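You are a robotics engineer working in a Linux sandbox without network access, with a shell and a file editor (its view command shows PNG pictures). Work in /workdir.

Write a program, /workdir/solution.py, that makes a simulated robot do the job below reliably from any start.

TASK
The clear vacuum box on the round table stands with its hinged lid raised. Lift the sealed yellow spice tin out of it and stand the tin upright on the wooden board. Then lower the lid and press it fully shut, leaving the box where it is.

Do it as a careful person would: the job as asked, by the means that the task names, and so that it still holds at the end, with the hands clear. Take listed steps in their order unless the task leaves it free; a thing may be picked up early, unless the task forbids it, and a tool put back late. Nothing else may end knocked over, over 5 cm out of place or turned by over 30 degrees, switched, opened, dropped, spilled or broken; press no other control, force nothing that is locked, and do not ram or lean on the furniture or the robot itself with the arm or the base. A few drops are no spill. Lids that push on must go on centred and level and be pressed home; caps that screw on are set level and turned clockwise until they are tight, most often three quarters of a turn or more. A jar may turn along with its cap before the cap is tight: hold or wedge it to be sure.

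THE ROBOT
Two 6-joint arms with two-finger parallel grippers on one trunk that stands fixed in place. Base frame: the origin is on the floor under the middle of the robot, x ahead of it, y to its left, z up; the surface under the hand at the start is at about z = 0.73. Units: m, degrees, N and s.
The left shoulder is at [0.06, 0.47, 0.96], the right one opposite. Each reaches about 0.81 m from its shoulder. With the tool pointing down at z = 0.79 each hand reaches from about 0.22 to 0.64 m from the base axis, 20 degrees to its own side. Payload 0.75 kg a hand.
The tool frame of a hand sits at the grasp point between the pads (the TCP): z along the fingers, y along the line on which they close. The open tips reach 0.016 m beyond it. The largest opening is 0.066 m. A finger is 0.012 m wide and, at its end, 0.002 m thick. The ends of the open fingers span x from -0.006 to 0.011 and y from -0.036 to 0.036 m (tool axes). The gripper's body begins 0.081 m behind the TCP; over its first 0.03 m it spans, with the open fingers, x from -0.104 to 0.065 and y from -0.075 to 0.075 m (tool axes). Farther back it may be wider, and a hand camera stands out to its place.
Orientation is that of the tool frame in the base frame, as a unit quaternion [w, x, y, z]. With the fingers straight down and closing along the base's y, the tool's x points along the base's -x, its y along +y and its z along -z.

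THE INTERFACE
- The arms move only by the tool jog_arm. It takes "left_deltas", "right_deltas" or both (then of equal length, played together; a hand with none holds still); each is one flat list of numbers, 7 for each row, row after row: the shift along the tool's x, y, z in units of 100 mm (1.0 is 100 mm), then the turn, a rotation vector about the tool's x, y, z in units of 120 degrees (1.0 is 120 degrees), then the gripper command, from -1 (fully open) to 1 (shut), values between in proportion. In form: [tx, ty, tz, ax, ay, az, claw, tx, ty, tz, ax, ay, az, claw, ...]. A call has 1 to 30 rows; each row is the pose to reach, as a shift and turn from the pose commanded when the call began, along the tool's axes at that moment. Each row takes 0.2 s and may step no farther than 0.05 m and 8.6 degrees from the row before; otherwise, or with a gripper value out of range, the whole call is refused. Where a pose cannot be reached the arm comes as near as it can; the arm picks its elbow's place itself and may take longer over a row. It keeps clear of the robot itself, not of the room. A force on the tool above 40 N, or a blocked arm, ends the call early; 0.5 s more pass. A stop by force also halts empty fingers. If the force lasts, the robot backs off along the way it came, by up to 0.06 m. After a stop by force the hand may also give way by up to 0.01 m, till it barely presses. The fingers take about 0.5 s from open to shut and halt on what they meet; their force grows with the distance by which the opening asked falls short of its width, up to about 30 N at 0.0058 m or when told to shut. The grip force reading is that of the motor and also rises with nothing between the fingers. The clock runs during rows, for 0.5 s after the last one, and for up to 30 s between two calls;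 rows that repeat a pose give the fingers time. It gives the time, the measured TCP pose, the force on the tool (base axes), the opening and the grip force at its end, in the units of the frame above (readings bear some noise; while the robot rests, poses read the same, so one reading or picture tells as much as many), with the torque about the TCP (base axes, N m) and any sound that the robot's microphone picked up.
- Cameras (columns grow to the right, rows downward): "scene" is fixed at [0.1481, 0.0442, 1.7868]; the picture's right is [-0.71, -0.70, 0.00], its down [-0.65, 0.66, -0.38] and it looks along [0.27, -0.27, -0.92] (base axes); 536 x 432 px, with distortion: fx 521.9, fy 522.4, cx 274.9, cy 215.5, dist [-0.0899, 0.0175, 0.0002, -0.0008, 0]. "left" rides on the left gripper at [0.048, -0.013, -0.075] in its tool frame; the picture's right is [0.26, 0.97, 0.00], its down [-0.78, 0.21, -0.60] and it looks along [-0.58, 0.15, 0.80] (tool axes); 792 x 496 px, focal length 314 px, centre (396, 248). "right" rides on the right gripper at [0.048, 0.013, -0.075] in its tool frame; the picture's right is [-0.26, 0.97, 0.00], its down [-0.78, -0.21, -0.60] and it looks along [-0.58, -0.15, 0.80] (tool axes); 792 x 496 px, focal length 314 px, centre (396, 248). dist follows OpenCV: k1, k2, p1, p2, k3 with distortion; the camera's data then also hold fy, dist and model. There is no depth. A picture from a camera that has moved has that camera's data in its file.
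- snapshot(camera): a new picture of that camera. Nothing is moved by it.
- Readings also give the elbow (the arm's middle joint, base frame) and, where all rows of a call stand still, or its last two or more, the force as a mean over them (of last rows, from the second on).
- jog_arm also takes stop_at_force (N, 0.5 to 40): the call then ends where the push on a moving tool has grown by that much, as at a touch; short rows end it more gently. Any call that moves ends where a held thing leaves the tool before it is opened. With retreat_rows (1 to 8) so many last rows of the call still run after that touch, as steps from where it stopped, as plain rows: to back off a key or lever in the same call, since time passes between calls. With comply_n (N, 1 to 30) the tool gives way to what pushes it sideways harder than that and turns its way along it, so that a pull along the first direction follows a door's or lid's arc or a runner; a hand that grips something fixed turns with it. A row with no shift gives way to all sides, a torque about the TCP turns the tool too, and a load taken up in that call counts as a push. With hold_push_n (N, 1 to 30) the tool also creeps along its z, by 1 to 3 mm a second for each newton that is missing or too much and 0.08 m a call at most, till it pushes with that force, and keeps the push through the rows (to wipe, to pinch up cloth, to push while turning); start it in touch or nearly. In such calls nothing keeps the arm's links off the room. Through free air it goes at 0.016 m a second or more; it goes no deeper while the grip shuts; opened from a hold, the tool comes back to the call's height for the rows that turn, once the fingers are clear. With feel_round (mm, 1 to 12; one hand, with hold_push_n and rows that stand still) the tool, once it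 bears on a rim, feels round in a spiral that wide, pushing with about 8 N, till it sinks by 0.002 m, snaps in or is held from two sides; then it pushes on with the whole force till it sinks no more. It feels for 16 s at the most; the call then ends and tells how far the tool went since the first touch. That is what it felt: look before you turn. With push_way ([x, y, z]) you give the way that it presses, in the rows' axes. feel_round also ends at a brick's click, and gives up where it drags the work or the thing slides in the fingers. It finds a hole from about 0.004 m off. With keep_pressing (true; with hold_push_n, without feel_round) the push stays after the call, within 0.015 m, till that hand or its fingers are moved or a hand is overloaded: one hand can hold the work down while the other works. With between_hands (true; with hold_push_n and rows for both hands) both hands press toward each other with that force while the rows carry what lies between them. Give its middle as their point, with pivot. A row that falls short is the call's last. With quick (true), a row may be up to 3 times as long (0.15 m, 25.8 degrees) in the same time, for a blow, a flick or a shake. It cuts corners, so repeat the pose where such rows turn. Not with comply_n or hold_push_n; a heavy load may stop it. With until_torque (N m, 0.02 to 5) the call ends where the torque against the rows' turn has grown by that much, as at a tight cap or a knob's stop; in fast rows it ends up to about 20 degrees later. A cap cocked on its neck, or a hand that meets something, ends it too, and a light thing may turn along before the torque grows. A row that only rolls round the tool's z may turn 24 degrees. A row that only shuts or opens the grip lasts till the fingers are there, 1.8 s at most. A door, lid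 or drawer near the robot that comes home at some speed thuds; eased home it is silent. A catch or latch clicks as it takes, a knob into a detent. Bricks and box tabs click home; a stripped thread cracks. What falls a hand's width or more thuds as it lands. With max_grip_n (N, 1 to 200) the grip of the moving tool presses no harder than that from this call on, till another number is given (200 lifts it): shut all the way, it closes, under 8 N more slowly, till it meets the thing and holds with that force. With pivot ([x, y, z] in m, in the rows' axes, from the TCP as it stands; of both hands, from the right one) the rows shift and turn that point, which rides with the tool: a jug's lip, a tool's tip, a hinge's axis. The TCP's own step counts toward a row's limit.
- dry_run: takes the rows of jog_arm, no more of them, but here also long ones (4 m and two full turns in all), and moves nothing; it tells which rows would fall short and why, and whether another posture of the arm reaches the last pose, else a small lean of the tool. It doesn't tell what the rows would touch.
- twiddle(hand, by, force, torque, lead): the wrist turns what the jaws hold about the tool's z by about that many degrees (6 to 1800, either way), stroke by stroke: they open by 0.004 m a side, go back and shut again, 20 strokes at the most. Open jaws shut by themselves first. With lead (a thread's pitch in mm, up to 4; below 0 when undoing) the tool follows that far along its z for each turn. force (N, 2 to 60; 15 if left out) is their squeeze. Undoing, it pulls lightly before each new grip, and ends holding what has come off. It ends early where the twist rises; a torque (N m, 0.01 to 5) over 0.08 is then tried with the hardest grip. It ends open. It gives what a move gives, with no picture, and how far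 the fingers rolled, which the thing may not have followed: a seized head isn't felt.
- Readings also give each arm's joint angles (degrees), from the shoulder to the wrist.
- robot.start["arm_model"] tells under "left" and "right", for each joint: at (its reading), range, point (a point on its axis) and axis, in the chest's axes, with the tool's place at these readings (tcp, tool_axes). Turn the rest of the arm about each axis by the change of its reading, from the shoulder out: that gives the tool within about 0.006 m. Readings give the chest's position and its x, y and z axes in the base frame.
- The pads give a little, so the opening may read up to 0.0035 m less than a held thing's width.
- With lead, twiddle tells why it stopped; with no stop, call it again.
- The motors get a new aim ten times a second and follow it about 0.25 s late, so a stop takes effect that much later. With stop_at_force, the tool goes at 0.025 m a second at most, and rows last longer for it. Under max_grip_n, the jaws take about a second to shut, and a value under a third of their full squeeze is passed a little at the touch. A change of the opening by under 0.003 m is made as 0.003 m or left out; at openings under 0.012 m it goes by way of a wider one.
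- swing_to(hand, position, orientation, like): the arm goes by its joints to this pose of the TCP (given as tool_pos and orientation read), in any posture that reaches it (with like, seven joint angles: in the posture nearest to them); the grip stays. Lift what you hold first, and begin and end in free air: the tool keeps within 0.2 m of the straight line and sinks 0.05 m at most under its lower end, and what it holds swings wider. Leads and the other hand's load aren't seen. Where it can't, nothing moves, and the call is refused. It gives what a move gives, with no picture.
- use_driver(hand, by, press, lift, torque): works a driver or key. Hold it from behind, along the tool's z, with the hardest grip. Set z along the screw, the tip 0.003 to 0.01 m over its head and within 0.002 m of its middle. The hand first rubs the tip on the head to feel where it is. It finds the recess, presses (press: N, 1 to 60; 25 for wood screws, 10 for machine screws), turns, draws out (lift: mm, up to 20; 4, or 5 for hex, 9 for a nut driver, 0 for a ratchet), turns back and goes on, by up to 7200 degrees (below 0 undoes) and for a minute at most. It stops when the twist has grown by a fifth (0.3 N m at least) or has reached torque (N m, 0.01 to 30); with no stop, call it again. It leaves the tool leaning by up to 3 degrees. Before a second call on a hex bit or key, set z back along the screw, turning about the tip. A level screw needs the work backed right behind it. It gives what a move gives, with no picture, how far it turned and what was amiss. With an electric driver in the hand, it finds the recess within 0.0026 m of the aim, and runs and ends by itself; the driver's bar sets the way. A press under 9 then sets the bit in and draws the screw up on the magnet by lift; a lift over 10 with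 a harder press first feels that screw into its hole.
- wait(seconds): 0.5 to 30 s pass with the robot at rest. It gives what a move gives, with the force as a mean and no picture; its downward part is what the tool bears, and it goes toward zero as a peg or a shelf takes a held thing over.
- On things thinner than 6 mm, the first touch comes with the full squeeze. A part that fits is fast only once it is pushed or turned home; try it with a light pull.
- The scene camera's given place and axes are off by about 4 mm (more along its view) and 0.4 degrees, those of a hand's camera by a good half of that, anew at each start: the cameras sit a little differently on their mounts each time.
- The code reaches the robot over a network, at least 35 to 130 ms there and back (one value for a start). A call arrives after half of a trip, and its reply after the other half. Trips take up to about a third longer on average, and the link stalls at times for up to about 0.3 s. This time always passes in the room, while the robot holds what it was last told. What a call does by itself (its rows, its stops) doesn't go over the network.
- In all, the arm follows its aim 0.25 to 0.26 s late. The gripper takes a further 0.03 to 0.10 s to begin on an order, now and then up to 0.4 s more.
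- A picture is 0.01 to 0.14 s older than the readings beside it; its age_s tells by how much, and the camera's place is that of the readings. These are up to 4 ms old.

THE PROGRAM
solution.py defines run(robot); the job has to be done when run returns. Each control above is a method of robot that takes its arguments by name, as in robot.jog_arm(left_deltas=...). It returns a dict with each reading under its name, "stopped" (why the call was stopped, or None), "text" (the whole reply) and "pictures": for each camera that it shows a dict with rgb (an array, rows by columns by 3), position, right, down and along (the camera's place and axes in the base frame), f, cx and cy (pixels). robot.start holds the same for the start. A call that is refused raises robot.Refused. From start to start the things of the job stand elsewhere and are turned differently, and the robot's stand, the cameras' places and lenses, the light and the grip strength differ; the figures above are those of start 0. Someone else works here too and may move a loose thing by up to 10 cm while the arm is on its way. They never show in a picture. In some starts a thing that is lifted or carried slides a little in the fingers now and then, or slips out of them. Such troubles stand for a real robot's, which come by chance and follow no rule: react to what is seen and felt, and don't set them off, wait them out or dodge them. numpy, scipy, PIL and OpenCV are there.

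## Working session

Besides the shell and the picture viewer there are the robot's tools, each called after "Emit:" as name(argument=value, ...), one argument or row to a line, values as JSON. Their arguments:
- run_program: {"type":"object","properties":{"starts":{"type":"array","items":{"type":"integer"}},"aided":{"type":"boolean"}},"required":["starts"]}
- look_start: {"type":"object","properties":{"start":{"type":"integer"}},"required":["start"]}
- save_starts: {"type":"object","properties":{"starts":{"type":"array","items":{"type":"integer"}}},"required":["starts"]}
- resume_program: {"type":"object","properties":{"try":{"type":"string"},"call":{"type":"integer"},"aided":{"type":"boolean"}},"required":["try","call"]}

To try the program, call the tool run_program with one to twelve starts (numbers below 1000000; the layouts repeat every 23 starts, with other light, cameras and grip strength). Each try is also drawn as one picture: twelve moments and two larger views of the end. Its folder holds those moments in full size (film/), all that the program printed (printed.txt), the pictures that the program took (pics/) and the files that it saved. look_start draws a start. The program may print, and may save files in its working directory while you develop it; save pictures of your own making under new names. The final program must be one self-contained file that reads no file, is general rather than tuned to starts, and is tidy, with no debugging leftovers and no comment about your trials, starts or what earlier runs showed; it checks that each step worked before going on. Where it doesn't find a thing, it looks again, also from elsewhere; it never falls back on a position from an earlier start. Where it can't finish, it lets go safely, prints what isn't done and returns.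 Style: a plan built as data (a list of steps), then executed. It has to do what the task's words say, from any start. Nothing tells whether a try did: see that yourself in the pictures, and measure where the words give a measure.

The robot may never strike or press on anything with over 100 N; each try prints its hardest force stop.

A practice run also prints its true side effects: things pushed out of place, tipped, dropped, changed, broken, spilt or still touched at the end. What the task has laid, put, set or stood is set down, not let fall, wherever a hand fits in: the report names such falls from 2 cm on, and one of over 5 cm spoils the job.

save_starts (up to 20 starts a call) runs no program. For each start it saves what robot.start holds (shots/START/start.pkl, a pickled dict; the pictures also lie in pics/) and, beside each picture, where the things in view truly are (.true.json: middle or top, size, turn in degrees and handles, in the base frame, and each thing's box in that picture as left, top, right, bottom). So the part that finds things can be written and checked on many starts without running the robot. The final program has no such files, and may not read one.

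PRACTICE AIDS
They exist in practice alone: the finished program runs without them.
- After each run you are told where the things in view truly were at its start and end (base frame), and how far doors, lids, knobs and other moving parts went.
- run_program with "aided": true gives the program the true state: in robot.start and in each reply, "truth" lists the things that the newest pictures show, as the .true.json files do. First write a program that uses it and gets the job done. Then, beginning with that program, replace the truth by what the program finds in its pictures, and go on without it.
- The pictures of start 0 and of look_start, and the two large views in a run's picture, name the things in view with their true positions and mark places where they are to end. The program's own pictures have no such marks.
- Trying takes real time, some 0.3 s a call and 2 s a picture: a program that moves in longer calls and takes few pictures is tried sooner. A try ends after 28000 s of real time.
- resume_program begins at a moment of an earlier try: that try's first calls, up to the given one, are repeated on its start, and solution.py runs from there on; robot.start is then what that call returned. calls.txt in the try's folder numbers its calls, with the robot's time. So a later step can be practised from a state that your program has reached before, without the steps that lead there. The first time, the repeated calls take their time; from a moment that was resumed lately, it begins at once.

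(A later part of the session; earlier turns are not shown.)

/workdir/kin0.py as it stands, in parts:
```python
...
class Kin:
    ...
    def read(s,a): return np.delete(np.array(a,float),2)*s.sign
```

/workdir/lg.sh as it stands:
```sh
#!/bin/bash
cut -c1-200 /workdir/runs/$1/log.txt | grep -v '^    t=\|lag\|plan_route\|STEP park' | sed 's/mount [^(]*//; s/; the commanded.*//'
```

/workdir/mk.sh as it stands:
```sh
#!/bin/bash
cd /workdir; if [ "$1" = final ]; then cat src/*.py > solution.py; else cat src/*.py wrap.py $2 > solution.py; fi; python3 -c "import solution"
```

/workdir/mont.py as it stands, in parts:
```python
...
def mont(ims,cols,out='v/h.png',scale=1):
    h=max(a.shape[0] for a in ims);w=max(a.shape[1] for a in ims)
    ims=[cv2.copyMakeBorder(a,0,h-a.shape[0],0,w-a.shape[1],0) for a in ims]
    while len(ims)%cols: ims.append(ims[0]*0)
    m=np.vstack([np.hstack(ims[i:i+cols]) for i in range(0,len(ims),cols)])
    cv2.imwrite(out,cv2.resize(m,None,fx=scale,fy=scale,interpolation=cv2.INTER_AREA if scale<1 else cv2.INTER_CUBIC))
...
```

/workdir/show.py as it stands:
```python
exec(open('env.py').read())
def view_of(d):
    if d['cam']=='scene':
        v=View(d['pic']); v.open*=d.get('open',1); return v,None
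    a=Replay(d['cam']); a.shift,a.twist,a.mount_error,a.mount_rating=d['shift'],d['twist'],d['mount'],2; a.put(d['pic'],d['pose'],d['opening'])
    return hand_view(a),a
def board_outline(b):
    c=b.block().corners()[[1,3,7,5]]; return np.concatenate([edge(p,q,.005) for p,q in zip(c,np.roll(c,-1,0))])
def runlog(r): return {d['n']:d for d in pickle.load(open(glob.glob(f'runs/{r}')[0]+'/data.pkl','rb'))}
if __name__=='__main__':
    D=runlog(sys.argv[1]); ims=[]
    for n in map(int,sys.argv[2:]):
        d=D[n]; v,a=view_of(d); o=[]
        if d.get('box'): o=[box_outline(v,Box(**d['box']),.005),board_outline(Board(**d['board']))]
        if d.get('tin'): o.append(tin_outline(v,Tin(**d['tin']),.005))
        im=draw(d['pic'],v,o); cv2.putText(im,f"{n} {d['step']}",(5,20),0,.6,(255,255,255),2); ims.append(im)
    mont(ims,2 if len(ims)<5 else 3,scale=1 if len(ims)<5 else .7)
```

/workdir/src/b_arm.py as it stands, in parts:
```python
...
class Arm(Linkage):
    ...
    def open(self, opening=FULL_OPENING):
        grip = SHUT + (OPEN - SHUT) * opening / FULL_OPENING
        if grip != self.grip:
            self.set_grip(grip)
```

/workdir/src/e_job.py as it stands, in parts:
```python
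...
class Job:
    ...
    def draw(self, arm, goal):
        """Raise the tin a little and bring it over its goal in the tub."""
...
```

Emit:
run_program(
  starts=[100,101,102,103,104,105],
)

```text
start 100: the program ran to its end; ended at 614 s after 283 calls; force stops 0; side effects: none; picture: runs/016_start100/film.png
truly, at the start (base frame, m): spice tin middle [0.436, 0.3, 0.771], turned -90.0 degrees; cheese board middle [0.378, -0.045, 0.736], turned -162.0 degrees; vacuum box lid middle [0.503, 0.301, 0.899], turned to 90.0 degrees (shut 0.0, open 90.0); vacuum box pump middle [0.551, 0.34, 0.887], slid to -0.0 (shut 0.0, open 0.028)
truly, at the end (base frame, m): spice tin middle [0.372, -0.027, 0.777], turned 120.0 degrees; cheese board middle [0.378, -0.045, 0.736], turned -162.0 degrees; vacuum box lid middle [0.435, 0.302, 0.814], turned to -0.0 degrees (shut 0.0, open 90.0); vacuum box pump middle [0.447, 0.341, 0.862], slid to -0.0 (shut 0.0, open 0.028)
truly, parts that move: vacuum box lid turns from 0 (shut) to 90 (open) degrees: 90 at the start, -0 to 90 on the way, -0 at the end; vacuum box pump slides from 0 (shut) to 28 (open) mm: -0 at the start, -0 to -0 on the way, -0 at the end; vacuum box air key slides from 0 (shut) to 3 (open) mm: -0 at the start, -0 to -0 on the way, -0 at the end
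Planning anew after: lift the tin: stopped in row 11 (left hand): the held thing left the tool; the commanded pose is now the measured one
Planning anew after: look at the tin: the tin is not as it was planned for
Planning anew after: carry the tin: stopped in row 9 (left hand): the held thing left the tool; the commanded pose is now the measured one
Planning anew after: look at the tin: the tin is not as it was planned for
Planning anew after: lift the tin: stopped in row 6 (right hand): the held thing left the tool; the commanded pose is now the measured one
Planning anew after: look at the tin: the tin is not as it was planned for
Planning anew after: lift the tin: stopped in row 9 (right hand): the held thing left the tool; the commanded pose is now the measured one
Planning anew after: lift the tin: stopped in row 6 (right hand): the held thing left the tool; the commanded pose is now the measured one
The tin stands on the board and the lid is shut.

start 101: the program ran to its end; ended at 236 s after 103 calls; force stops 0; side effects: none; picture: runs/016_start101/film.png
truly, at the start (base frame, m): spice tin middle [0.467, 0.098, 0.771], turned -135.0 degrees; cheese board middle [0.298, -0.173, 0.736], turned -151.0 degrees; vacuum box lid middle [0.515, 0.051, 0.899], turned to 90.0 degrees (shut 0.0, open 90.0); vacuum box pump middle [0.577, 0.045, 0.887], slid to -0.0 (shut 0.0, open 0.028); vacuum box middle [0.45, 0.081, 0.767], turned -135.0 degrees
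truly, at the end (base frame, m): spice tin middle [0.299, -0.173, 0.777], turned -158.0 degrees; cheese board middle [0.298, -0.173, 0.736], turned -151.0 degrees; vacuum box lid middle [0.467, 0.1, 0.814], turned to -0.0 degrees (shut 0.0, open 90.0)
truly, parts that move: vacuum box lid turns from 0 (shut) to 90 (open) degrees: 90 at the start, -0 to 90 on the way, -0 at the end; vacuum box pump slides from 0 (shut) to 28 (open) mm: -0 at the start, -0 to -0 on the way, -0 at the end; vacuum box air key slides from 0 (shut) to 3 (open) mm: -0 at the start, -0 to -0 on the way, -0 at the end
Planning anew after: lift the tin: stopped in row 8 (left hand): the held thing left the tool; the commanded pose is now the measured one
The tin stands on the board and the lid is shut.

start 102: the program ran to its end; ended at 826 s after 414 calls; force stops 0; side effects: none; picture: runs/016_start102/film.png
truly, at the start (base frame, m): spice tin middle [0.569, -0.003, 0.771], turned -135.0 degrees; cheese board middle [0.312, -0.165, 0.736], turned -56.0 degrees; vacuum box lid middle [0.617, -0.05, 0.899], turned to 90.0 degrees (shut 0.0, open 90.0); vacuum box pump middle [0.678, -0.056, 0.887], slid to -0.0 (shut 0.0, open 0.028)
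truly, at the end (base frame, m): spice tin middle [0.312, -0.155, 0.777], turned 105.0 degrees; cheese board middle [0.312, -0.165, 0.736], turned -56.0 degrees; vacuum box lid middle [0.568, -0.001, 0.814], turned to -0.0 degrees (shut 0.0, open 90.0); vacuum box air key middle [0.512, -0.017, 0.825], slid to -0.0 (shut 0.0, open 0.003); vacuum box middle [0.551, -0.021, 0.767], turned -135.0 degrees; vacuum box pump middle [0.604, 0.018, 0.862], slid to -0.0 (shut 0.0, open 0.028)
truly, parts that move: vacuum box lid turns from 0 (shut) to 90 (open) degrees: 90 at the start, -0 to 90 on the way, -0 at the end; vacuum box pump slides from 0 (shut) to 28 (open) mm: -0 at the start, -0 to -0 on the way, -0 at the end; vacuum box air key slides from 0 (shut) to 3 (open) mm: -0 at the start, -0 to -0 on the way, -0 at the end
Planning anew after: close in on the tin: the tin is not seen where it was
Planning anew after: lift the tin: stopped in row 6 (left hand): the held thing left the tool; the commanded pose is now the measured one
Planning anew after: lift the tin: stopped in row 6 (left hand): the held thing left the tool; the commanded pose is now the measured one
Planning anew after: check the tin: the tin does not stand fully on the board
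Planning anew after: lift the tin: stopped in row 9 (right hand): the held thing left the tool; the commanded pose is now the measured one
Planning anew after: lift the tin: stopped in row 6 (right hand): the held thing left the tool; the commanded pose is now the measured one
Planning anew after: carry the tin: the board has moved
Planning anew after: check the tin: the tin does not stand fully on the board
Planning anew after: carry the tin: the board has moved
The tin stands on the board and the lid is shut.

start 103: the program ran to its end; ended at 175 s after 78 calls; force stops 0; side effects: none; picture: runs/016_start103/film.png
truly, at the start (base frame, m): spice tin middle [0.47, 0.096, 0.771], turned -135.0 degrees; cheese board middle [0.288, -0.163, 0.736], turned 82.0 degrees; vacuum box lid middle [0.518, 0.049, 0.899], turned to 90.0 degrees (shut 0.0, open 90.0); vacuum box pump middle [0.579, 0.043, 0.887], slid to -0.0 (shut 0.0, open 0.028); vacuum box middle [0.452, 0.078, 0.767], turned -135.0 degrees
truly, at the end (base frame, m): spice tin middle [0.286, -0.163, 0.777], turned -164.0 degrees; cheese board middle [0.288, -0.163, 0.736], turned 82.0 degrees; vacuum box lid middle [0.469, 0.098, 0.814], turned to -0.0 degrees (shut 0.0, open 90.0)
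truly, parts that move: vacuum box lid turns from 0 (shut) to 90 (open) degrees: 90 at the start, -0 to 90 on the way, -0 at the end; vacuum box pump slides from 0 (shut) to 28 (open) mm: -0 at the start, -0 to -0 on the way, -0 at the end; vacuum box air key slides from 0 (shut) to 3 (open) mm: -0 at the start, -0 to -0 on the way, -0 at the end
The tin stands on the board and the lid is shut.

start 104: the program ran to its end; ended at 234 s after 112 calls; force stops 0; side effects: none; picture: runs/016_start104/film.png
truly, at the start (base frame, m): spice tin middle [0.559, -0.064, 0.771], turned -135.0 degrees; cheese board middle [0.264, -0.209, 0.736], turned 119.0 degrees; vacuum box lid middle [0.607, -0.112, 0.899], turned to 90.0 degrees (shut 0.0, open 90.0); vacuum box pump middle [0.669, -0.117, 0.887], slid to -0.0 (shut 0.0, open 0.028); vacuum box middle [0.542, -0.082, 0.767], turned -135.0 degrees
truly, at the end (base frame, m): spice tin middle [0.261, -0.197, 0.777], turned -46.0 degrees; cheese board middle [0.264, -0.209, 0.736], turned 119.0 degrees; vacuum box lid middle [0.559, -0.063, 0.814], turned to -0.0 degrees (shut 0.0, open 90.0)
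truly, parts that move: vacuum box lid turns from 0 (shut) to 90 (open) degrees: 90 at the start, -0 to 90 on the way, -0 at the end; vacuum box pump slides from 0 (shut) to 28 (open) mm: -0 at the start, -0 to -0 on the way, -0 at the end; vacuum box air key slides from 0 (shut) to 3 (open) mm: -0 at the start, -0 to -0 on the way, -0 at the end
Planning anew after: line up with the tin: the tin is not as it was planned for
The tin stands on the board and the lid is shut.

start 105: the program ran to its end; ended at 157 s after 74 calls; force stops 0; side effects: none; picture: runs/016_start105/film.png
truly, at the start (base frame, m): spice tin middle [0.506, 0.131, 0.771], turned -135.0 degrees; cheese board middle [0.295, -0.05, 0.736], turned 116.0 degrees; vacuum box lid middle [0.554, 0.084, 0.899], turned to 90.0 degrees (shut 0.0, open 90.0); vacuum box pump middle [0.615, 0.078, 0.887], slid to -0.0 (shut 0.0, open 0.028); vacuum box middle [0.488, 0.113, 0.767], turned -135.0 degrees
truly, at the end (base frame, m): spice tin middle [0.286, -0.048, 0.777], turned -164.0 degrees; cheese board middle [0.295, -0.05, 0.736], turned 116.0 degrees; vacuum box lid middle [0.505, 0.132, 0.814], turned to -0.0 degrees (shut 0.0, open 90.0)
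truly, parts that move: vacuum box lid turns from 0 (shut) to 90 (open) degrees: 90 at the start, -0 to 90 on the way, -0 at the end; vacuum box pump slides from 0 (shut) to 28 (open) mm: -0 at the start, -0 to -0 on the way, -0 at the end; vacuum box air key slides from 0 (shut) to 3 (open) mm: -0 at the start, -0 to -0 on the way, -0 at the end
The tin stands on the board and the lid is shut.
```

View /workdir/runs/016_start102/film.png

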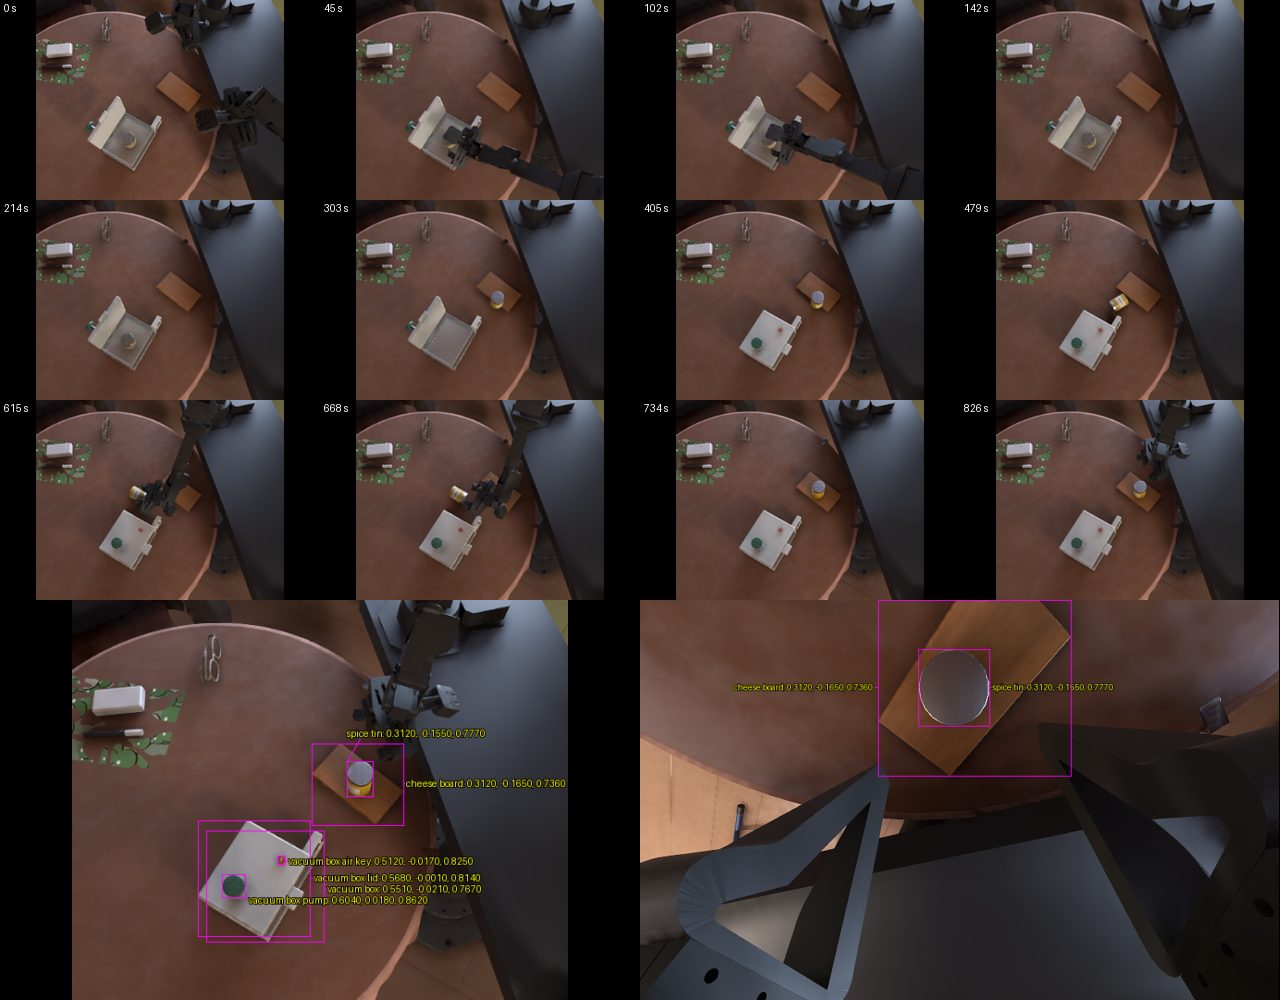

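```bash
cd /workdir && ls runs/016_start100 runs/016_start100/pics | head -40; sed -n 1,70p runs/016_start100/calls.txt | cut -c1-220
```

```text
runs/016_start100:
calls.txt
film
film.png
pics
printed.txt
solution.py

runs/016_start100/pics:
000_left.json
000_left.png
000_right.json
000_right.png
000_scene.json
000_scene.png
006_scene.json
006_scene.png
011_left.json
011_left.png
015_left.json
015_left.png
018_left.json
018_left.png
022_left.json
022_left.png
030_left.json
030_left.png
040_scene.json
040_scene.png
045_left.json
045_left.png
049_left.json
049_left.png
053_left.json
053_left.png
057_left.json
057_left.png
065_left.json
065_left.png
077_scene.json
1 1.3 s swing_to
2 2.1 s swing_to
3 4.7 s jog_arm
4 6.8 s jog_arm
5 6.9 s snapshot
6 16.9 s jog_arm
7 20.5 s jog_arm
8 21.5 s wait
9 21.6 s snapshot
10 26.3 s jog_arm
11 27.4 s wait
12 27.5 s snapshot
13 29.7 s jog_arm
14 30.8 s wait
15 30.9 s snapshot
16 33.8 s jog_arm
17 34.8 s wait
18 34.9 s snapshot
19 36.1 s jog_arm
20 37.0 s jog_arm
21 38.0 s jog_arm
22 39.0 s jog_arm
23 40.0 s jog_arm
24 41.0 s wait
25 41.1 s snapshot
26 42.9 s jog_arm
27 46.2 s jog_arm
28 47.0 s swing_to
29 48.7 s jog_arm
30 49.7 s jog_arm
31 57.4 s jog_arm
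32 61.0 s jog_arm
33 61.0 s snapshot
34 75.3 s jog_arm
35 79.1 s jog_arm
36 80.2 s wait
37 80.2 s snapshot
38 116.5 s jog_arm
39 117.6 s wait
40 117.7 s snapshot
41 122.1 s jog_arm
42 123.2 s wait
43 123.3 s snapshot
44 126.1 s jog_arm
45 127.3 s jog_arm
46 128.3 s wait
47 128.4 s snapshot
48 129.6 s jog_arm
49 130.6 s jog_arm
50 131.5 s jog_arm
51 132.5 s jog_arm
52 133.5 s jog_arm
53 134.6 s wait
54 134.7 s snapshot
55 136.4 s jog_arm
56 139.2 s jog_arm
57 143.4 s jog_arm
58 144.2 s swing_to
59 146.0 s jog_arm
60 147.0 s jog_arm
61 154.6 s jog_arm
62 156.0 s jog_arm
63 156.0 s snapshot
64 192.6 s jog_arm
65 195.8 s jog_arm
66 196.8 s wait
67 196.9 s snapshot
68 233.6 s jog_arm
69 236.8 s jog_arm
70 244.4 s jog_arm
```

```bash
cd /workdir && cp solution.py final_v3.py && cp -r src src_v3 && ./mk.sh dev
```

```text
(no output)
```

Emit:
run_program(
  starts=[100,102],
  aided=true,
)

```text
start 100: the program ran to its end; ended at 238 s after 121 calls; force stops 0; side effects: none; picture: runs/017_start100/film.png
truly, at the start (base frame, m): spice tin middle [0.436, 0.3, 0.771], turned -90.0 degrees; cheese board middle [0.378, -0.045, 0.736], turned -162.0 degrees; vacuum box lid middle [0.503, 0.301, 0.899], turned to 90.0 degrees (shut 0.0, open 90.0); vacuum box pump middle [0.551, 0.34, 0.887], slid to -0.0 (shut 0.0, open 0.028)
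truly, at the end (base frame, m): spice tin middle [0.377, -0.038, 0.777], turned -128.0 degrees; cheese board middle [0.378, -0.045, 0.736], turned -162.0 degrees; vacuum box lid middle [0.435, 0.301, 0.814], turned to -0.0 degrees (shut 0.0, open 90.0); vacuum box pump middle [0.446, 0.34, 0.862], slid to -0.0 (shut 0.0, open 0.028)
truly, parts that move: vacuum box lid turns from 0 (shut) to 90 (open) degrees: 90 at the start, -0 to 90 on the way, -0 at the end; vacuum box pump slides from 0 (shut) to 28 (open) mm: -0 at the start, -0 to -0 on the way, -0 at the end; vacuum box air key slides from 0 (shut) to 3 (open) mm: -0 at the start, -0 to -0 on the way, -0 at the end
Planning anew after: line up with the tin: the tin is not as it was planned for
The tin stands on the board and the lid is shut.

start 102: the program ran to its end; ended at 349 s after 157 calls; force stops 0; side effects: none; picture: runs/017_start102/film.png
truly, at the start (base frame, m): spice tin middle [0.569, -0.003, 0.771], turned -135.0 degrees; cheese board middle [0.312, -0.165, 0.736], turned -56.0 degrees; vacuum box lid middle [0.617, -0.05, 0.899], turned to 90.0 degrees (shut 0.0, open 90.0); vacuum box pump middle [0.678, -0.056, 0.887], slid to -0.0 (shut 0.0, open 0.028)
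truly, at the end (base frame, m): spice tin middle [0.33, -0.117, 0.777], turned -139.0 degrees; cheese board middle [0.312, -0.165, 0.736], turned -56.0 degrees; vacuum box lid middle [0.568, -0.001, 0.814], turned to -0.0 degrees (shut 0.0, open 90.0); vacuum box air key middle [0.512, -0.017, 0.825], slid to -0.0 (shut 0.0, open 0.003); vacuum box pump middle [0.604, 0.018, 0.862], slid to -0.0 (shut 0.0, open 0.028); vacuum box middle [0.551, -0.021, 0.767], turned -135.0 degrees
truly, parts that move: vacuum box lid turns from 0 (shut) to 90 (open) degrees: 90 at the start, -0 to 90 on the way, -0 at the end; vacuum box pump slides from 0 (shut) to 28 (open) mm: -0 at the start, -0 to -0 on the way, -0 at the end; vacuum box air key slides from 0 (shut) to 3 (open) mm: -0 at the start, -0 to -0 on the way, -0 at the end
Planning anew after: close in on the tin: the left arm cannot reach [ 0.577 -0.017  0.785]
Planning anew after: look at the tin: the tin is not as it was planned for
Planning anew after: close in on the tin: the tin is not seen where it was
Planning anew after: check the tin: the tin does not stand fully on the board
The tin stands on the board and the lid is shut.
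```

```bash
cd /workdir && ./lg.sh 017_start102 | head -150
```

```text
STEP survey the table
   scene 1 ([0.569, -0.003, 0.771], 0)
   find_box: 0.80 [569.1, -7.7] -44.4 (0.7s)
   find_board: 0.07 [316.0, -160.0] -51.0 (0.7s)
   scene 2 ([0.569, -0.003, 0.771], 0)
   find_board: 0.06 [316.0, -157.0] -51.0 (0.7s)
   view 3 ([0.569, -0.003, 0.771], 0)
   find_board: 0.51 [325.0, -148.0] -48.0 (0.7s)
   planning for tin in box frame [0.0, 0.0, 41.0] axis [0. 0. 1.], 2 spots
   transfers [('left', 0.022, (0.003, 0.004), 0.33, 'hd -1 tilt 40 lean 0 xz -0.64', [325.0, -148.0, 777.0], 0)] (4.3s)
STEP look at the tin
   view 4 ([0.569, -0.003, 0.771], 0)
   register: 90 0.72 shift [-5.3, -11.9, 2.4] turn [2.8, -2.9, -3.5] (0.9s)
   tin 0.84 [573.5, -10.2, 767.9] [0.0, 0.0, 1.0]
STEP line up with the tin
   view 5 ([0.569, -0.003, 0.771], 0)
   tin 0.89 [571.1, -8.9, 771.3] [0.0, 0.0, 1.0]
      miss at 0.065: [2.7, -2.0, -2.4]
   view 6 ([0.569, -0.003, 0.771], 0)
   tin 0.89 [571.7, -8.8, 771.3] [0.0, 0.0, 1.0]
      miss at 0.065: [-1.0, 1.3, -1.1]
   view 7 ([0.569, -0.003, 0.771], 0)
   tin 0.87 [570.3, -8.2, 772.4] [0.0, 0.0, 1.0]
      miss at 0.035: [-0.4, -0.7, -1.2]
STEP close in on the tin
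   view 8 ([0.569, -0.003, 0.771], 0)
   tin 0.62 [575.2, -15.4, 766.9] [0.12, -0.08, 0.99]
      miss at 0: [-4.4, -1.0, 12.1]
Planning anew after: close in on the tin: the left arm cannot reach [ 0.577 -0.017  0.785]
   planning for tin in box frame [9.7, -1.2, 36.9] axis [0.15 0.03 0.99], 2 spots
   transfers [('left', 0.022, (0.003, 0.004), 0.34, 'hd -8 tilt 44 lean 2 xz 0.69', [325.0, -148.0, 777.0], 0)] (5.0s)
STEP look at the tin
   view 9 ([0.569, -0.003, 0.771], 0)
   register: 90 0.77 shift [1.1, 1.0, -1.7] turn [0.3, -0.2, -0.4] (0.7s)
   tin 0.85 [569.1, -8.7, 771.9] [0.0, 0.0, 1.0]
Planning anew after: look at the tin: the tin is not as it was planned for
   planning for tin in box frame [0.6, -0.7, 41.9] axis [0. 0. 1.], 2 spots
   transfers [('left', 0.022, (0.003, 0.004), 0.3, 'hd -1 tilt 40 lean 0 xz -0.64', [325.0, -148.0, 777.0], 0)] (5.1s)
STEP look at the tin
   view 10 ([0.569, -0.003, 0.771], 0)
   register: 90 0.72 shift [-1.0, -0.8, 1.9] turn [-0.2, 0.2, 0.4] (0.8s)
   tin 0.82 [572.8, -9.9, 768.2] [0.0, 0.0, 1.0]
STEP line up with the tin
   view 11 ([0.569, -0.003, 0.771], 0)
   tin 0.89 [571.8, -8.7, 771.4] [0.0, 0.0, 1.0]
      miss at 0.065: [-0.8, -0.0, -2.4]
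   view 12 ([0.569, -0.003, 0.771], 0)
   tin 0.87 [570.6, -8.1, 772.3] [0.0, 0.0, 1.0]
      miss at 0.035: [0.2, -0.7, -1.3]
STEP close in on the tin
   view 13 ([0.569, -0.003, 0.771], 0)
   tin 0.57 [570.6, -8.1, 772.3] [0.0, 0.0, 1.0]
Planning anew after: close in on the tin: the tin is not seen where it was
STEP survey the table
   scene 14 ([0.569, -0.003, 0.771], 0)
   find_box: 0.80 [569.1, -7.6] -44.4 (1.7s)
   find_board: 0.08 [316.0, -157.0] -48.0 (0.7s)
   scene 15 ([0.569, -0.003, 0.771], 0)
   find_board: 0.08 [316.0, -154.0] -48.0 (0.7s)
   view 16 ([0.569, -0.003, 0.771], 0)
   find_board: 0.41 [334.0, -121.0] -48.0 (0.7s)
   search_tin: 0.87 [570.4, -7.5, 765.6] [0.0, 0.0, 1.0] (1.7s)
   planning for tin in box frame [0.0, 0.0, 41.0] axis [0. 0. 1.], 2 spots
   transfers [('left', 0.012, (0.003, 0.004), 0.47, 'hd 9 tilt 40 lean 0 xz -0.64', [334.0, -121.0, 777.0], 0)] (8.6s)
STEP look at the tin
   view 17 ([0.569, -0.003, 0.771], 0)
   register: 90 0.68 shift [-3.6, -13.7, 3.3] turn [0.5, 0.3, 0.3] (0.9s)
   tin 0.80 [571.0, -7.7, 772.6] [0.0, 0.0, 1.0]
STEP line up with the tin
   view 18 ([0.569, -0.003, 0.771], 0)
   tin 0.98 [570.1, -8.4, 772.7] [0.0, 0.0, 1.0]
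      miss at 0.065: [0.0, -1.2, 0.0]
   view 19 ([0.569, -0.003, 0.771], 0)
   tin 0.80 [570.0, -8.6, 773.2] [0.0, 0.0, 1.0]
      miss at 0.035: [0.8, -0.3, 0.2]
STEP close in on the tin
   view 20 ([0.569, -0.003, 0.771], 0)
   tin 0.75 [569.2, -9.0, 777.0] [0.0, 0.0, 1.0]
      miss at 0: [-0.6, -0.5, -2.9]
      miss at 0: [-0.6, -0.5, -2.9]
STEP grip the tin
STEP lift the tin
STEP carry the tin
   scene 21 ([0.33, -0.116, 0.855], 1)
   find_board: -0.00 [250.0, -148.0] -48.0 (0.8s)
   view 22 ([0.33, -0.115, 0.855], 1)
   find_board: 0.09 [325.0, -154.0] -54.0 (0.8s)
   view 23 ([0.33, -0.115, 0.827], 1)
   find_board: 0.14 [325.0, -151.0] -54.0 (0.8s)
STEP set the tin down
STEP let go of the tin
STEP check the tin
   view 24 ([0.33, -0.117, 0.777], 0)
   tin 1.13 [333.3, -119.5, 772.8] [0.0, 0.0, 1.0]
   find_board: 0.31 [307.0, -157.0] -51.0 (0.7s)
Planning anew after: check the tin: the tin does not stand fully on the board
STEP survey the table
   scene 25 ([0.33, -0.117, 0.777], 0)
   find_box: 0.81 [569.3, -7.7] -44.5 (1.7s)
   find_board: -0.08 [220.0, -94.0] -24.0 (0.7s)
   scene 26 ([0.33, -0.117, 0.777], 0)
   find_board: -0.08 [217.0, -97.0] -21.0 (0.7s)
   view 27 ([0.33, -0.117, 0.777], 0)
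   find_board: -0.03 [337.0, -115.0] -51.0 (0.8s)
   view 28 ([0.33, -0.117, 0.777], 0)
   find_board: 0.00 [334.0, -121.0] -48.0 (0.8s)
   view 29 ([0.33, -0.117, 0.777], 0)
   find_board: 0.52 [316.0, -136.0] -51.0 (0.8s)
   search_tin: 1.21 [329.9, -128.6, 763.7] [0.0, 0.0, 1.0] (2.6s)
   plan_lid_push: right (-0.136, -0.065, 0) hd 84 tilt 35 lean -17 xz -0.50 (0.3s)
   plan_lid_push: left (-0.157, 0, -0.002) hd 4 tilt 30 lean 26 xz -0.25 (0.3s)
STEP look at the lid
   view 30 ([0.33, -0.117, 0.777], 0)
   register: 90 0.71 shift [3.2, -9.0, -6.1] turn [-0.4, 2.6, -1.9] (0.7s)
   register: 0 0.49 shift [-2.1, -27.2, -5.1] turn [3.5, 0.3, 0.4] (0.5s)
   register: 15 0.33 shift [44.6, -27.4, -33.7] turn [15.3, 7.5, -2.3] (0.5s)
   register: 30 0.32 shift [16.4, -3.0, 3.0] turn [3.9, -1.7, -2.8] (0.5s)
   register: 45 0.31 shift [27.3, 0.2, 5.3] turn [1.5, 2.8, -3.2] (0.5s)
   register: 60 0.34 shift [-3.0, -9.1, -10.5] turn [0.1, 1.3, -2.8] (0.6s)
   register: 75 0.46 shift [-9.2, -1.1, -14.6] turn [-1.2, -1.1, -2.8] (0.6s)
   register: 90 0.71 shift [3.2, -9.0, -6.1] turn [-0.4, 2.6, -1.9] (0.5s)
   register: 85 0.69 shift [-3.5, -3.2, -8.6] turn [-1.5, 0.5, -2.4] (0.6s)
   register: 90 0.71 shift [3.2, -9.0, -6.1] turn [-0.4, 2.6, -1.9] (0.5s)
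   read_lid: 90 true 90.0 (5.5s)
   register: 90 0.71 shift [3.2, -9.0, -6.1] turn [-0.4, 2.6, -1.9] (0.5s)
STEP swing the lid down
STEP look at the lid
   view 31 ([0.33, -0.117, 0.777], 0)
   register: 25 0.84 shift [-2.9, -7.7, -1.5] turn [-1.4, -0.4, -0.4] (0.6s)
   read_lid: 25 true 25.5 (0.6s)
   register: 25 0.84 shift [-2.9, -7.7, -1.5] turn [-1.4, -0.4, -0.4] (0.5s)
STEP lower the lid
STEP press the lid home
STEP survey the table
   scene 32 ([0.33, -0.117, 0.777], 0)
   find_box: 0.84 [570.0, -8.4] -44.8 (1.9s)
   find_board: -0.08 [217.0, -97.0] -21.0 (0.8s)
   scene 33 ([0.33, -0.117, 0.777], 0)
   find_board: -0.08 [217.0, -94.0] -24.0 (0.8s)
   view 34 ([0.33, -0.117, 0.777], 0)
   find_board: -0.02 [340.0, -127.0] -51.0 (0.8s)
   view 35 ([0.33, -0.117, 0.777], 0)
   find_board: 0.00 [316.0, -136.0] -51.0 (0.8s)
   view 36 ([0.33, -0.117, 0.777], 0)
   find_board: 0.47 [298.0, -136.0] -51.0 (0.8s)
   search_tin: 1.22 [329.9, -128.8, 763.3] [0.0, 0.0, 1.0] (2.6s)
The tin stands on the board and the lid is shut.
```

```bash
cd /workdir && cat mont.py dev.py; cat > t40.py <<'E'
exec(open('show.py').read().split("if __name__")[0])
D=runlog(sys.argv[1]); ims=[]
for n in map(int,sys.argv[2:]):
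    d=D[n]; v,a=view_of(d)
    red,warm,light=v.tints
    g=lambda x,s:cv2.cvtColor(np.clip(128+s*x,0,255).astype('uint8'),cv2.COLOR_GRAY2BGR)
    for im in [draw(d['pic'],v,[]),g(red,400),g(warm,400),g(light,150)]: ims.append(cv2.resize(im,(500,int(500*im.shape[0]/im.shape[1]))))
mont(ims,4,scale=.8)
E
python3 t40.py 017_start102 1 3 22 24
```

```text
import sys,cv2,numpy as np
def mont(ims,cols,out='v/h.png',scale=1):
    h=max(a.shape[0] for a in ims);w=max(a.shape[1] for a in ims)
    ims=[cv2.copyMakeBorder(a,0,h-a.shape[0],0,w-a.shape[1],0) for a in ims]
    while len(ims)%cols: ims.append(ims[0]*0)
    m=np.vstack([np.hstack(ims[i:i+cols]) for i in range(0,len(ims),cols)])
    cv2.imwrite(out,cv2.resize(m,None,fx=scale,fy=scale,interpolation=cv2.INTER_AREA if scale<1 else cv2.INTER_CUBIC))
if __name__=='__main__':
    mont([cv2.imread(f) for f in sys.argv[3:]],int(sys.argv[1]),scale=float(sys.argv[2]))
import json,pickle,numpy as np,cv2
from scipy.spatial.transform import Rotation as Rot
def load(i):
    s=pickle.load(open(f'shots/{i}/start.pkl','rb'))
    th={}
    for c in ['left','right','scene']:
        for t in json.load(open(f'shots/{i}/pics/000_{c}.true.json'))['things']: th[t['name']]=t
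    return s,th
def proj(p,X):
    R=np.array([p['right'],p['down'],p['along']]); c=(np.asarray(X)-p['position'])@R.T
    x=c[...,:2]/c[...,2:]
    if 'dist' in p:
        k1,k2,p1,p2,k3=p['dist']; r2=(x**2).sum(-1,keepdims=True)
        u,v=x[...,:1],x[...,1:]
        x=x*(1+k1*r2+k2*r2**2+k3*r2**3)+np.concatenate([2*p1*u*v+p2*(r2+2*u*u),p1*(r2+2*v*v)+2*p2*u*v],-1)
    return x*[p['f'],p.get('fy',p['f'])]+[p['cx'],p['cy']]
def boardpts(b):
    y=np.radians(b['yaw']);u=np.array([np.cos(y),np.sin(y),0]);v=np.array([-np.sin(y),np.cos(y),0])
    return np.array([b['centre']+s*.09*u+t*.05*v+[0,0,z] for s in(-1,1) for t in(-1,1) for z in(-.006,.006)])
```

View /workdir/v/h.png

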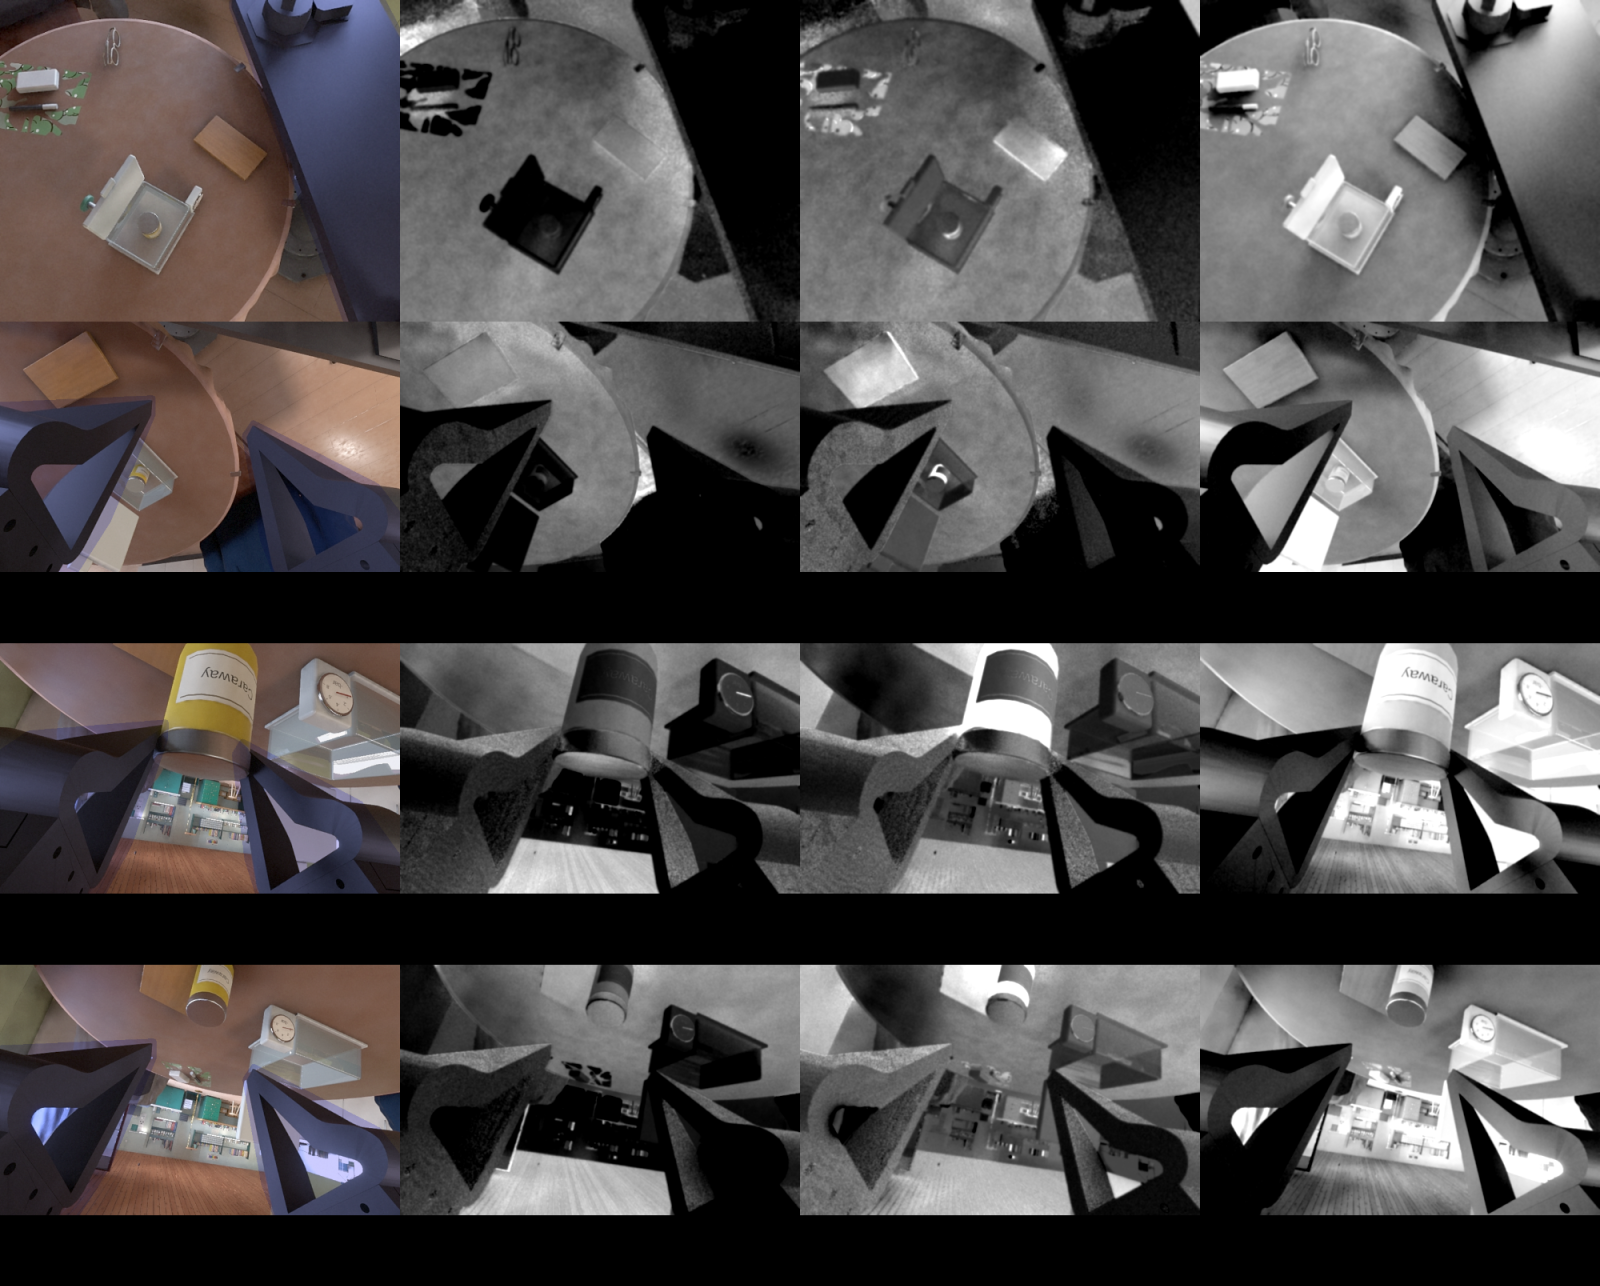

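Emit:
save_starts(
  starts=[100,101,102,103,104,105,106,107,108,109,110,111,112,113,114,115,116,117,118,119],
)

```text
shots/100: start.pkl, pics/000_scene.true.json, pics/000_right.true.json, pics/000_left.true.json
shots/101: start.pkl, pics/000_scene.true.json, pics/000_right.true.json, pics/000_left.true.json
shots/102: start.pkl, pics/000_scene.true.json, pics/000_right.true.json, pics/000_left.true.json
shots/103: start.pkl, pics/000_scene.true.json, pics/000_right.true.json, pics/000_left.true.json
shots/104: start.pkl, pics/000_scene.true.json, pics/000_right.true.json, pics/000_left.true.json
shots/105: start.pkl, pics/000_scene.true.json, pics/000_right.true.json, pics/000_left.true.json
shots/106: start.pkl, pics/000_scene.true.json, pics/000_right.true.json, pics/000_left.true.json
shots/107: start.pkl, pics/000_scene.true.json, pics/000_right.true.json, pics/000_left.true.json
shots/108: start.pkl, pics/000_scene.true.json, pics/000_right.true.json, pics/000_left.true.json
shots/109: start.pkl, pics/000_scene.true.json, pics/000_right.true.json, pics/000_left.true.json
shots/110: start.pkl, pics/000_scene.true.json, pics/000_right.true.json, pics/000_left.true.json
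shots/111: start.pkl, pics/000_scene.true.json, pics/000_right.true.json, pics/000_left.true.json
shots/112: start.pkl, pics/000_scene.true.json, pics/000_right.true.json, pics/000_left.true.json
shots/113: start.pkl, pics/000_scene.true.json, pics/000_right.true.json, pics/000_left.true.json
shots/114: start.pkl, pics/000_scene.true.json, pics/000_right.true.json, pics/000_left.true.json
shots/115: start.pkl, pics/000_scene.true.json, pics/000_right.true.json, pics/000_left.true.json
shots/116: start.pkl, pics/000_scene.true.json, pics/000_right.true.json, pics/000_left.true.json
shots/117: start.pkl, pics/000_scene.true.json, pics/000_right.true.json, pics/000_left.true.json
shots/118: start.pkl, pics/000_scene.true.json, pics/000_right.true.json, pics/000_left.true.json
shots/119: start.pkl, pics/000_scene.true.json, pics/000_right.true.json, pics/000_left.true.json
```

Emit:
save_starts(
  starts=[120,121,122,123,124,125,126,127,128,129,130,131,132,133,134,135,136,137,138,139],
)

```text
shots/120: start.pkl, pics/000_scene.true.json, pics/000_right.true.json, pics/000_left.true.json
shots/121: start.pkl, pics/000_scene.true.json, pics/000_right.true.json, pics/000_left.true.json
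shots/122: start.pkl, pics/000_scene.true.json, pics/000_right.true.json, pics/000_left.true.json
shots/123: start.pkl, pics/000_scene.true.json, pics/000_right.true.json, pics/000_left.true.json
shots/124: start.pkl, pics/000_scene.true.json, pics/000_right.true.json, pics/000_left.true.json
shots/125: start.pkl, pics/000_scene.true.json, pics/000_right.true.json, pics/000_left.true.json
shots/126: start.pkl, pics/000_scene.true.json, pics/000_right.true.json, pics/000_left.true.json
shots/127: start.pkl, pics/000_scene.true.json, pics/000_right.true.json, pics/000_left.true.json
shots/128: start.pkl, pics/000_scene.true.json, pics/000_right.true.json, pics/000_left.true.json
shots/129: start.pkl, pics/000_scene.true.json, pics/000_right.true.json, pics/000_left.true.json
shots/130: start.pkl, pics/000_scene.true.json, pics/000_right.true.json, pics/000_left.true.json
shots/131: start.pkl, pics/000_scene.true.json, pics/000_right.true.json, pics/000_left.true.json
shots/132: start.pkl, pics/000_scene.true.json, pics/000_right.true.json, pics/000_left.true.json
shots/133: start.pkl, pics/000_scene.true.json, pics/000_right.true.json, pics/000_left.true.json
shots/134: start.pkl, pics/000_scene.true.json, pics/000_right.true.json, pics/000_left.true.json
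shots/135: start.pkl, pics/000_scene.true.json, pics/000_right.true.json, pics/000_left.true.json
shots/136: start.pkl, pics/000_scene.true.json, pics/000_right.true.json, pics/000_left.true.json
shots/137: start.pkl, pics/000_scene.true.json, pics/000_right.true.json, pics/000_left.true.json
shots/138: start.pkl, pics/000_scene.true.json, pics/000_right.true.json, pics/000_left.true.json
shots/139: start.pkl, pics/000_scene.true.json, pics/000_right.true.json, pics/000_left.true.json
```

Emit:
save_starts(
  starts=[140,141,142,143,144,145,146,147,148,149,150,151,152,153,154,155,156,157,158,159],
)

```text
shots/140: start.pkl, pics/000_scene.true.json, pics/000_right.true.json, pics/000_left.true.json
shots/141: start.pkl, pics/000_scene.true.json, pics/000_right.true.json, pics/000_left.true.json
shots/142: start.pkl, pics/000_scene.true.json, pics/000_right.true.json, pics/000_left.true.json
shots/143: start.pkl, pics/000_scene.true.json, pics/000_right.true.json, pics/000_left.true.json
shots/144: start.pkl, pics/000_scene.true.json, pics/000_right.true.json, pics/000_left.true.json
shots/145: start.pkl, pics/000_scene.true.json, pics/000_right.true.json, pics/000_left.true.json
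shots/146: start.pkl, pics/000_scene.true.json, pics/000_right.true.json, pics/000_left.true.json
shots/147: start.pkl, pics/000_scene.true.json, pics/000_right.true.json, pics/000_left.true.json
shots/148: start.pkl, pics/000_scene.true.json, pics/000_right.true.json, pics/000_left.true.json
shots/149: start.pkl, pics/000_scene.true.json, pics/000_right.true.json, pics/000_left.true.json
shots/150: start.pkl, pics/000_scene.true.json, pics/000_right.true.json, pics/000_left.true.json
shots/151: start.pkl, pics/000_scene.true.json, pics/000_right.true.json, pics/000_left.true.json
shots/152: start.pkl, pics/000_scene.true.json, pics/000_right.true.json, pics/000_left.true.json
shots/153: start.pkl, pics/000_scene.true.json, pics/000_right.true.json, pics/000_left.true.json
shots/154: start.pkl, pics/000_scene.true.json, pics/000_right.true.json, pics/000_left.true.json
shots/155: start.pkl, pics/000_scene.true.json, pics/000_right.true.json, pics/000_left.true.json
shots/156: start.pkl, pics/000_scene.true.json, pics/000_right.true.json, pics/000_left.true.json
shots/157: start.pkl, pics/000_scene.true.json, pics/000_right.true.json, pics/000_left.true.json
shots/158: start.pkl, pics/000_scene.true.json, pics/000_right.true.json, pics/000_left.true.json
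shots/159: start.pkl, pics/000_scene.true.json, pics/000_right.true.json, pics/000_left.true.json
```

```bash
cd /workdir && python3 show.py 017_start102 7 8 13 20 && cp v/h.png v/a.png; ls runs/016_start100/pics/*.png | xargs -n1 basename | tr '\n' ' '; echo; ls runs/016_start102/pics/*.png | xargs -n1 basename | tr '\n' ' '
```

```text
000_left.png 000_right.png 000_scene.png 006_scene.png 011_left.png 015_left.png 018_left.png 022_left.png 030_left.png 040_scene.png 045_left.png 049_left.png 053_left.png 057_left.png 065_left.png 077_scene.png 082_right.png 090_left.png 094_left.png 098_left.png 106_left.png 109_left.png 128_left.png 135_right.png 138_right.png 141_right.png 144_right.png 152_right.png 155_right.png 164_scene.png 168_right.png 172_right.png 175_right.png 178_right.png 183_right.png 191_right.png 199_scene.png 203_right.png 208_right.png 211_right.png 214_right.png 221_right.png 224_right.png 233_scene.png 237_right.png 241_right.png 247_right.png 252_right.png 259_right.png 263_scene.png 265_right.png 268_right.png 285_right.png 292_left.png 302_left.png 313_scene.png 
000_left.png 000_right.png 000_scene.png 007_scene.png 008_scene.png 012_left.png 016_left.png 020_left.png 026_left.png 029_left.png 038_left.png 043_scene.png 044_scene.png 048_left.png 052_left.png 056_left.png 059_left.png 064_left.png 067_left.png 071_left.png 079_left.png 083_left.png 093_scene.png 094_scene.png 098_left.png 102_left.png 105_left.png 109_left.png 113_left.png 116_left.png 124_left.png 134_scene.png 135_scene.png 138_left.png 142_left.png 145_left.png 148_left.png 156_left.png 159_left.png 164_scene.png 166_left.png 169_left.png 183_left.png 187_scene.png 188_scene.png 191_left.png 194_left.png 199_right.png 202_right.png 215_left.png 230_scene.png 231_scene.png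 235_left.png 238_left.png 244_right.png 247_right.png 251_right.png 254_right.png 261_right.png 270_scene.png 271_scene.png 274_left.png 280_right.png 283_right.png 286_right.png 293_right.png 316_right.png 320_right.png 323_right.png 326_right.png 333_right.png 342_scene.png 343_scene.png 346_left.png 351_right.png 355_right.png 358_right.png 362_right.png 369_right.png 373_scene.png 375_scene.png 377_right.png 380_right.png 396_right.png 399_scene.png 400_scene.png 403_left.png 406_left.png 410_right.png 414_right.png 417_right.png 420_right.png 423_right.png 430_right.png 434_scene.png 436_scene.png 438_right.png 441_right.png 456_right.png 
```

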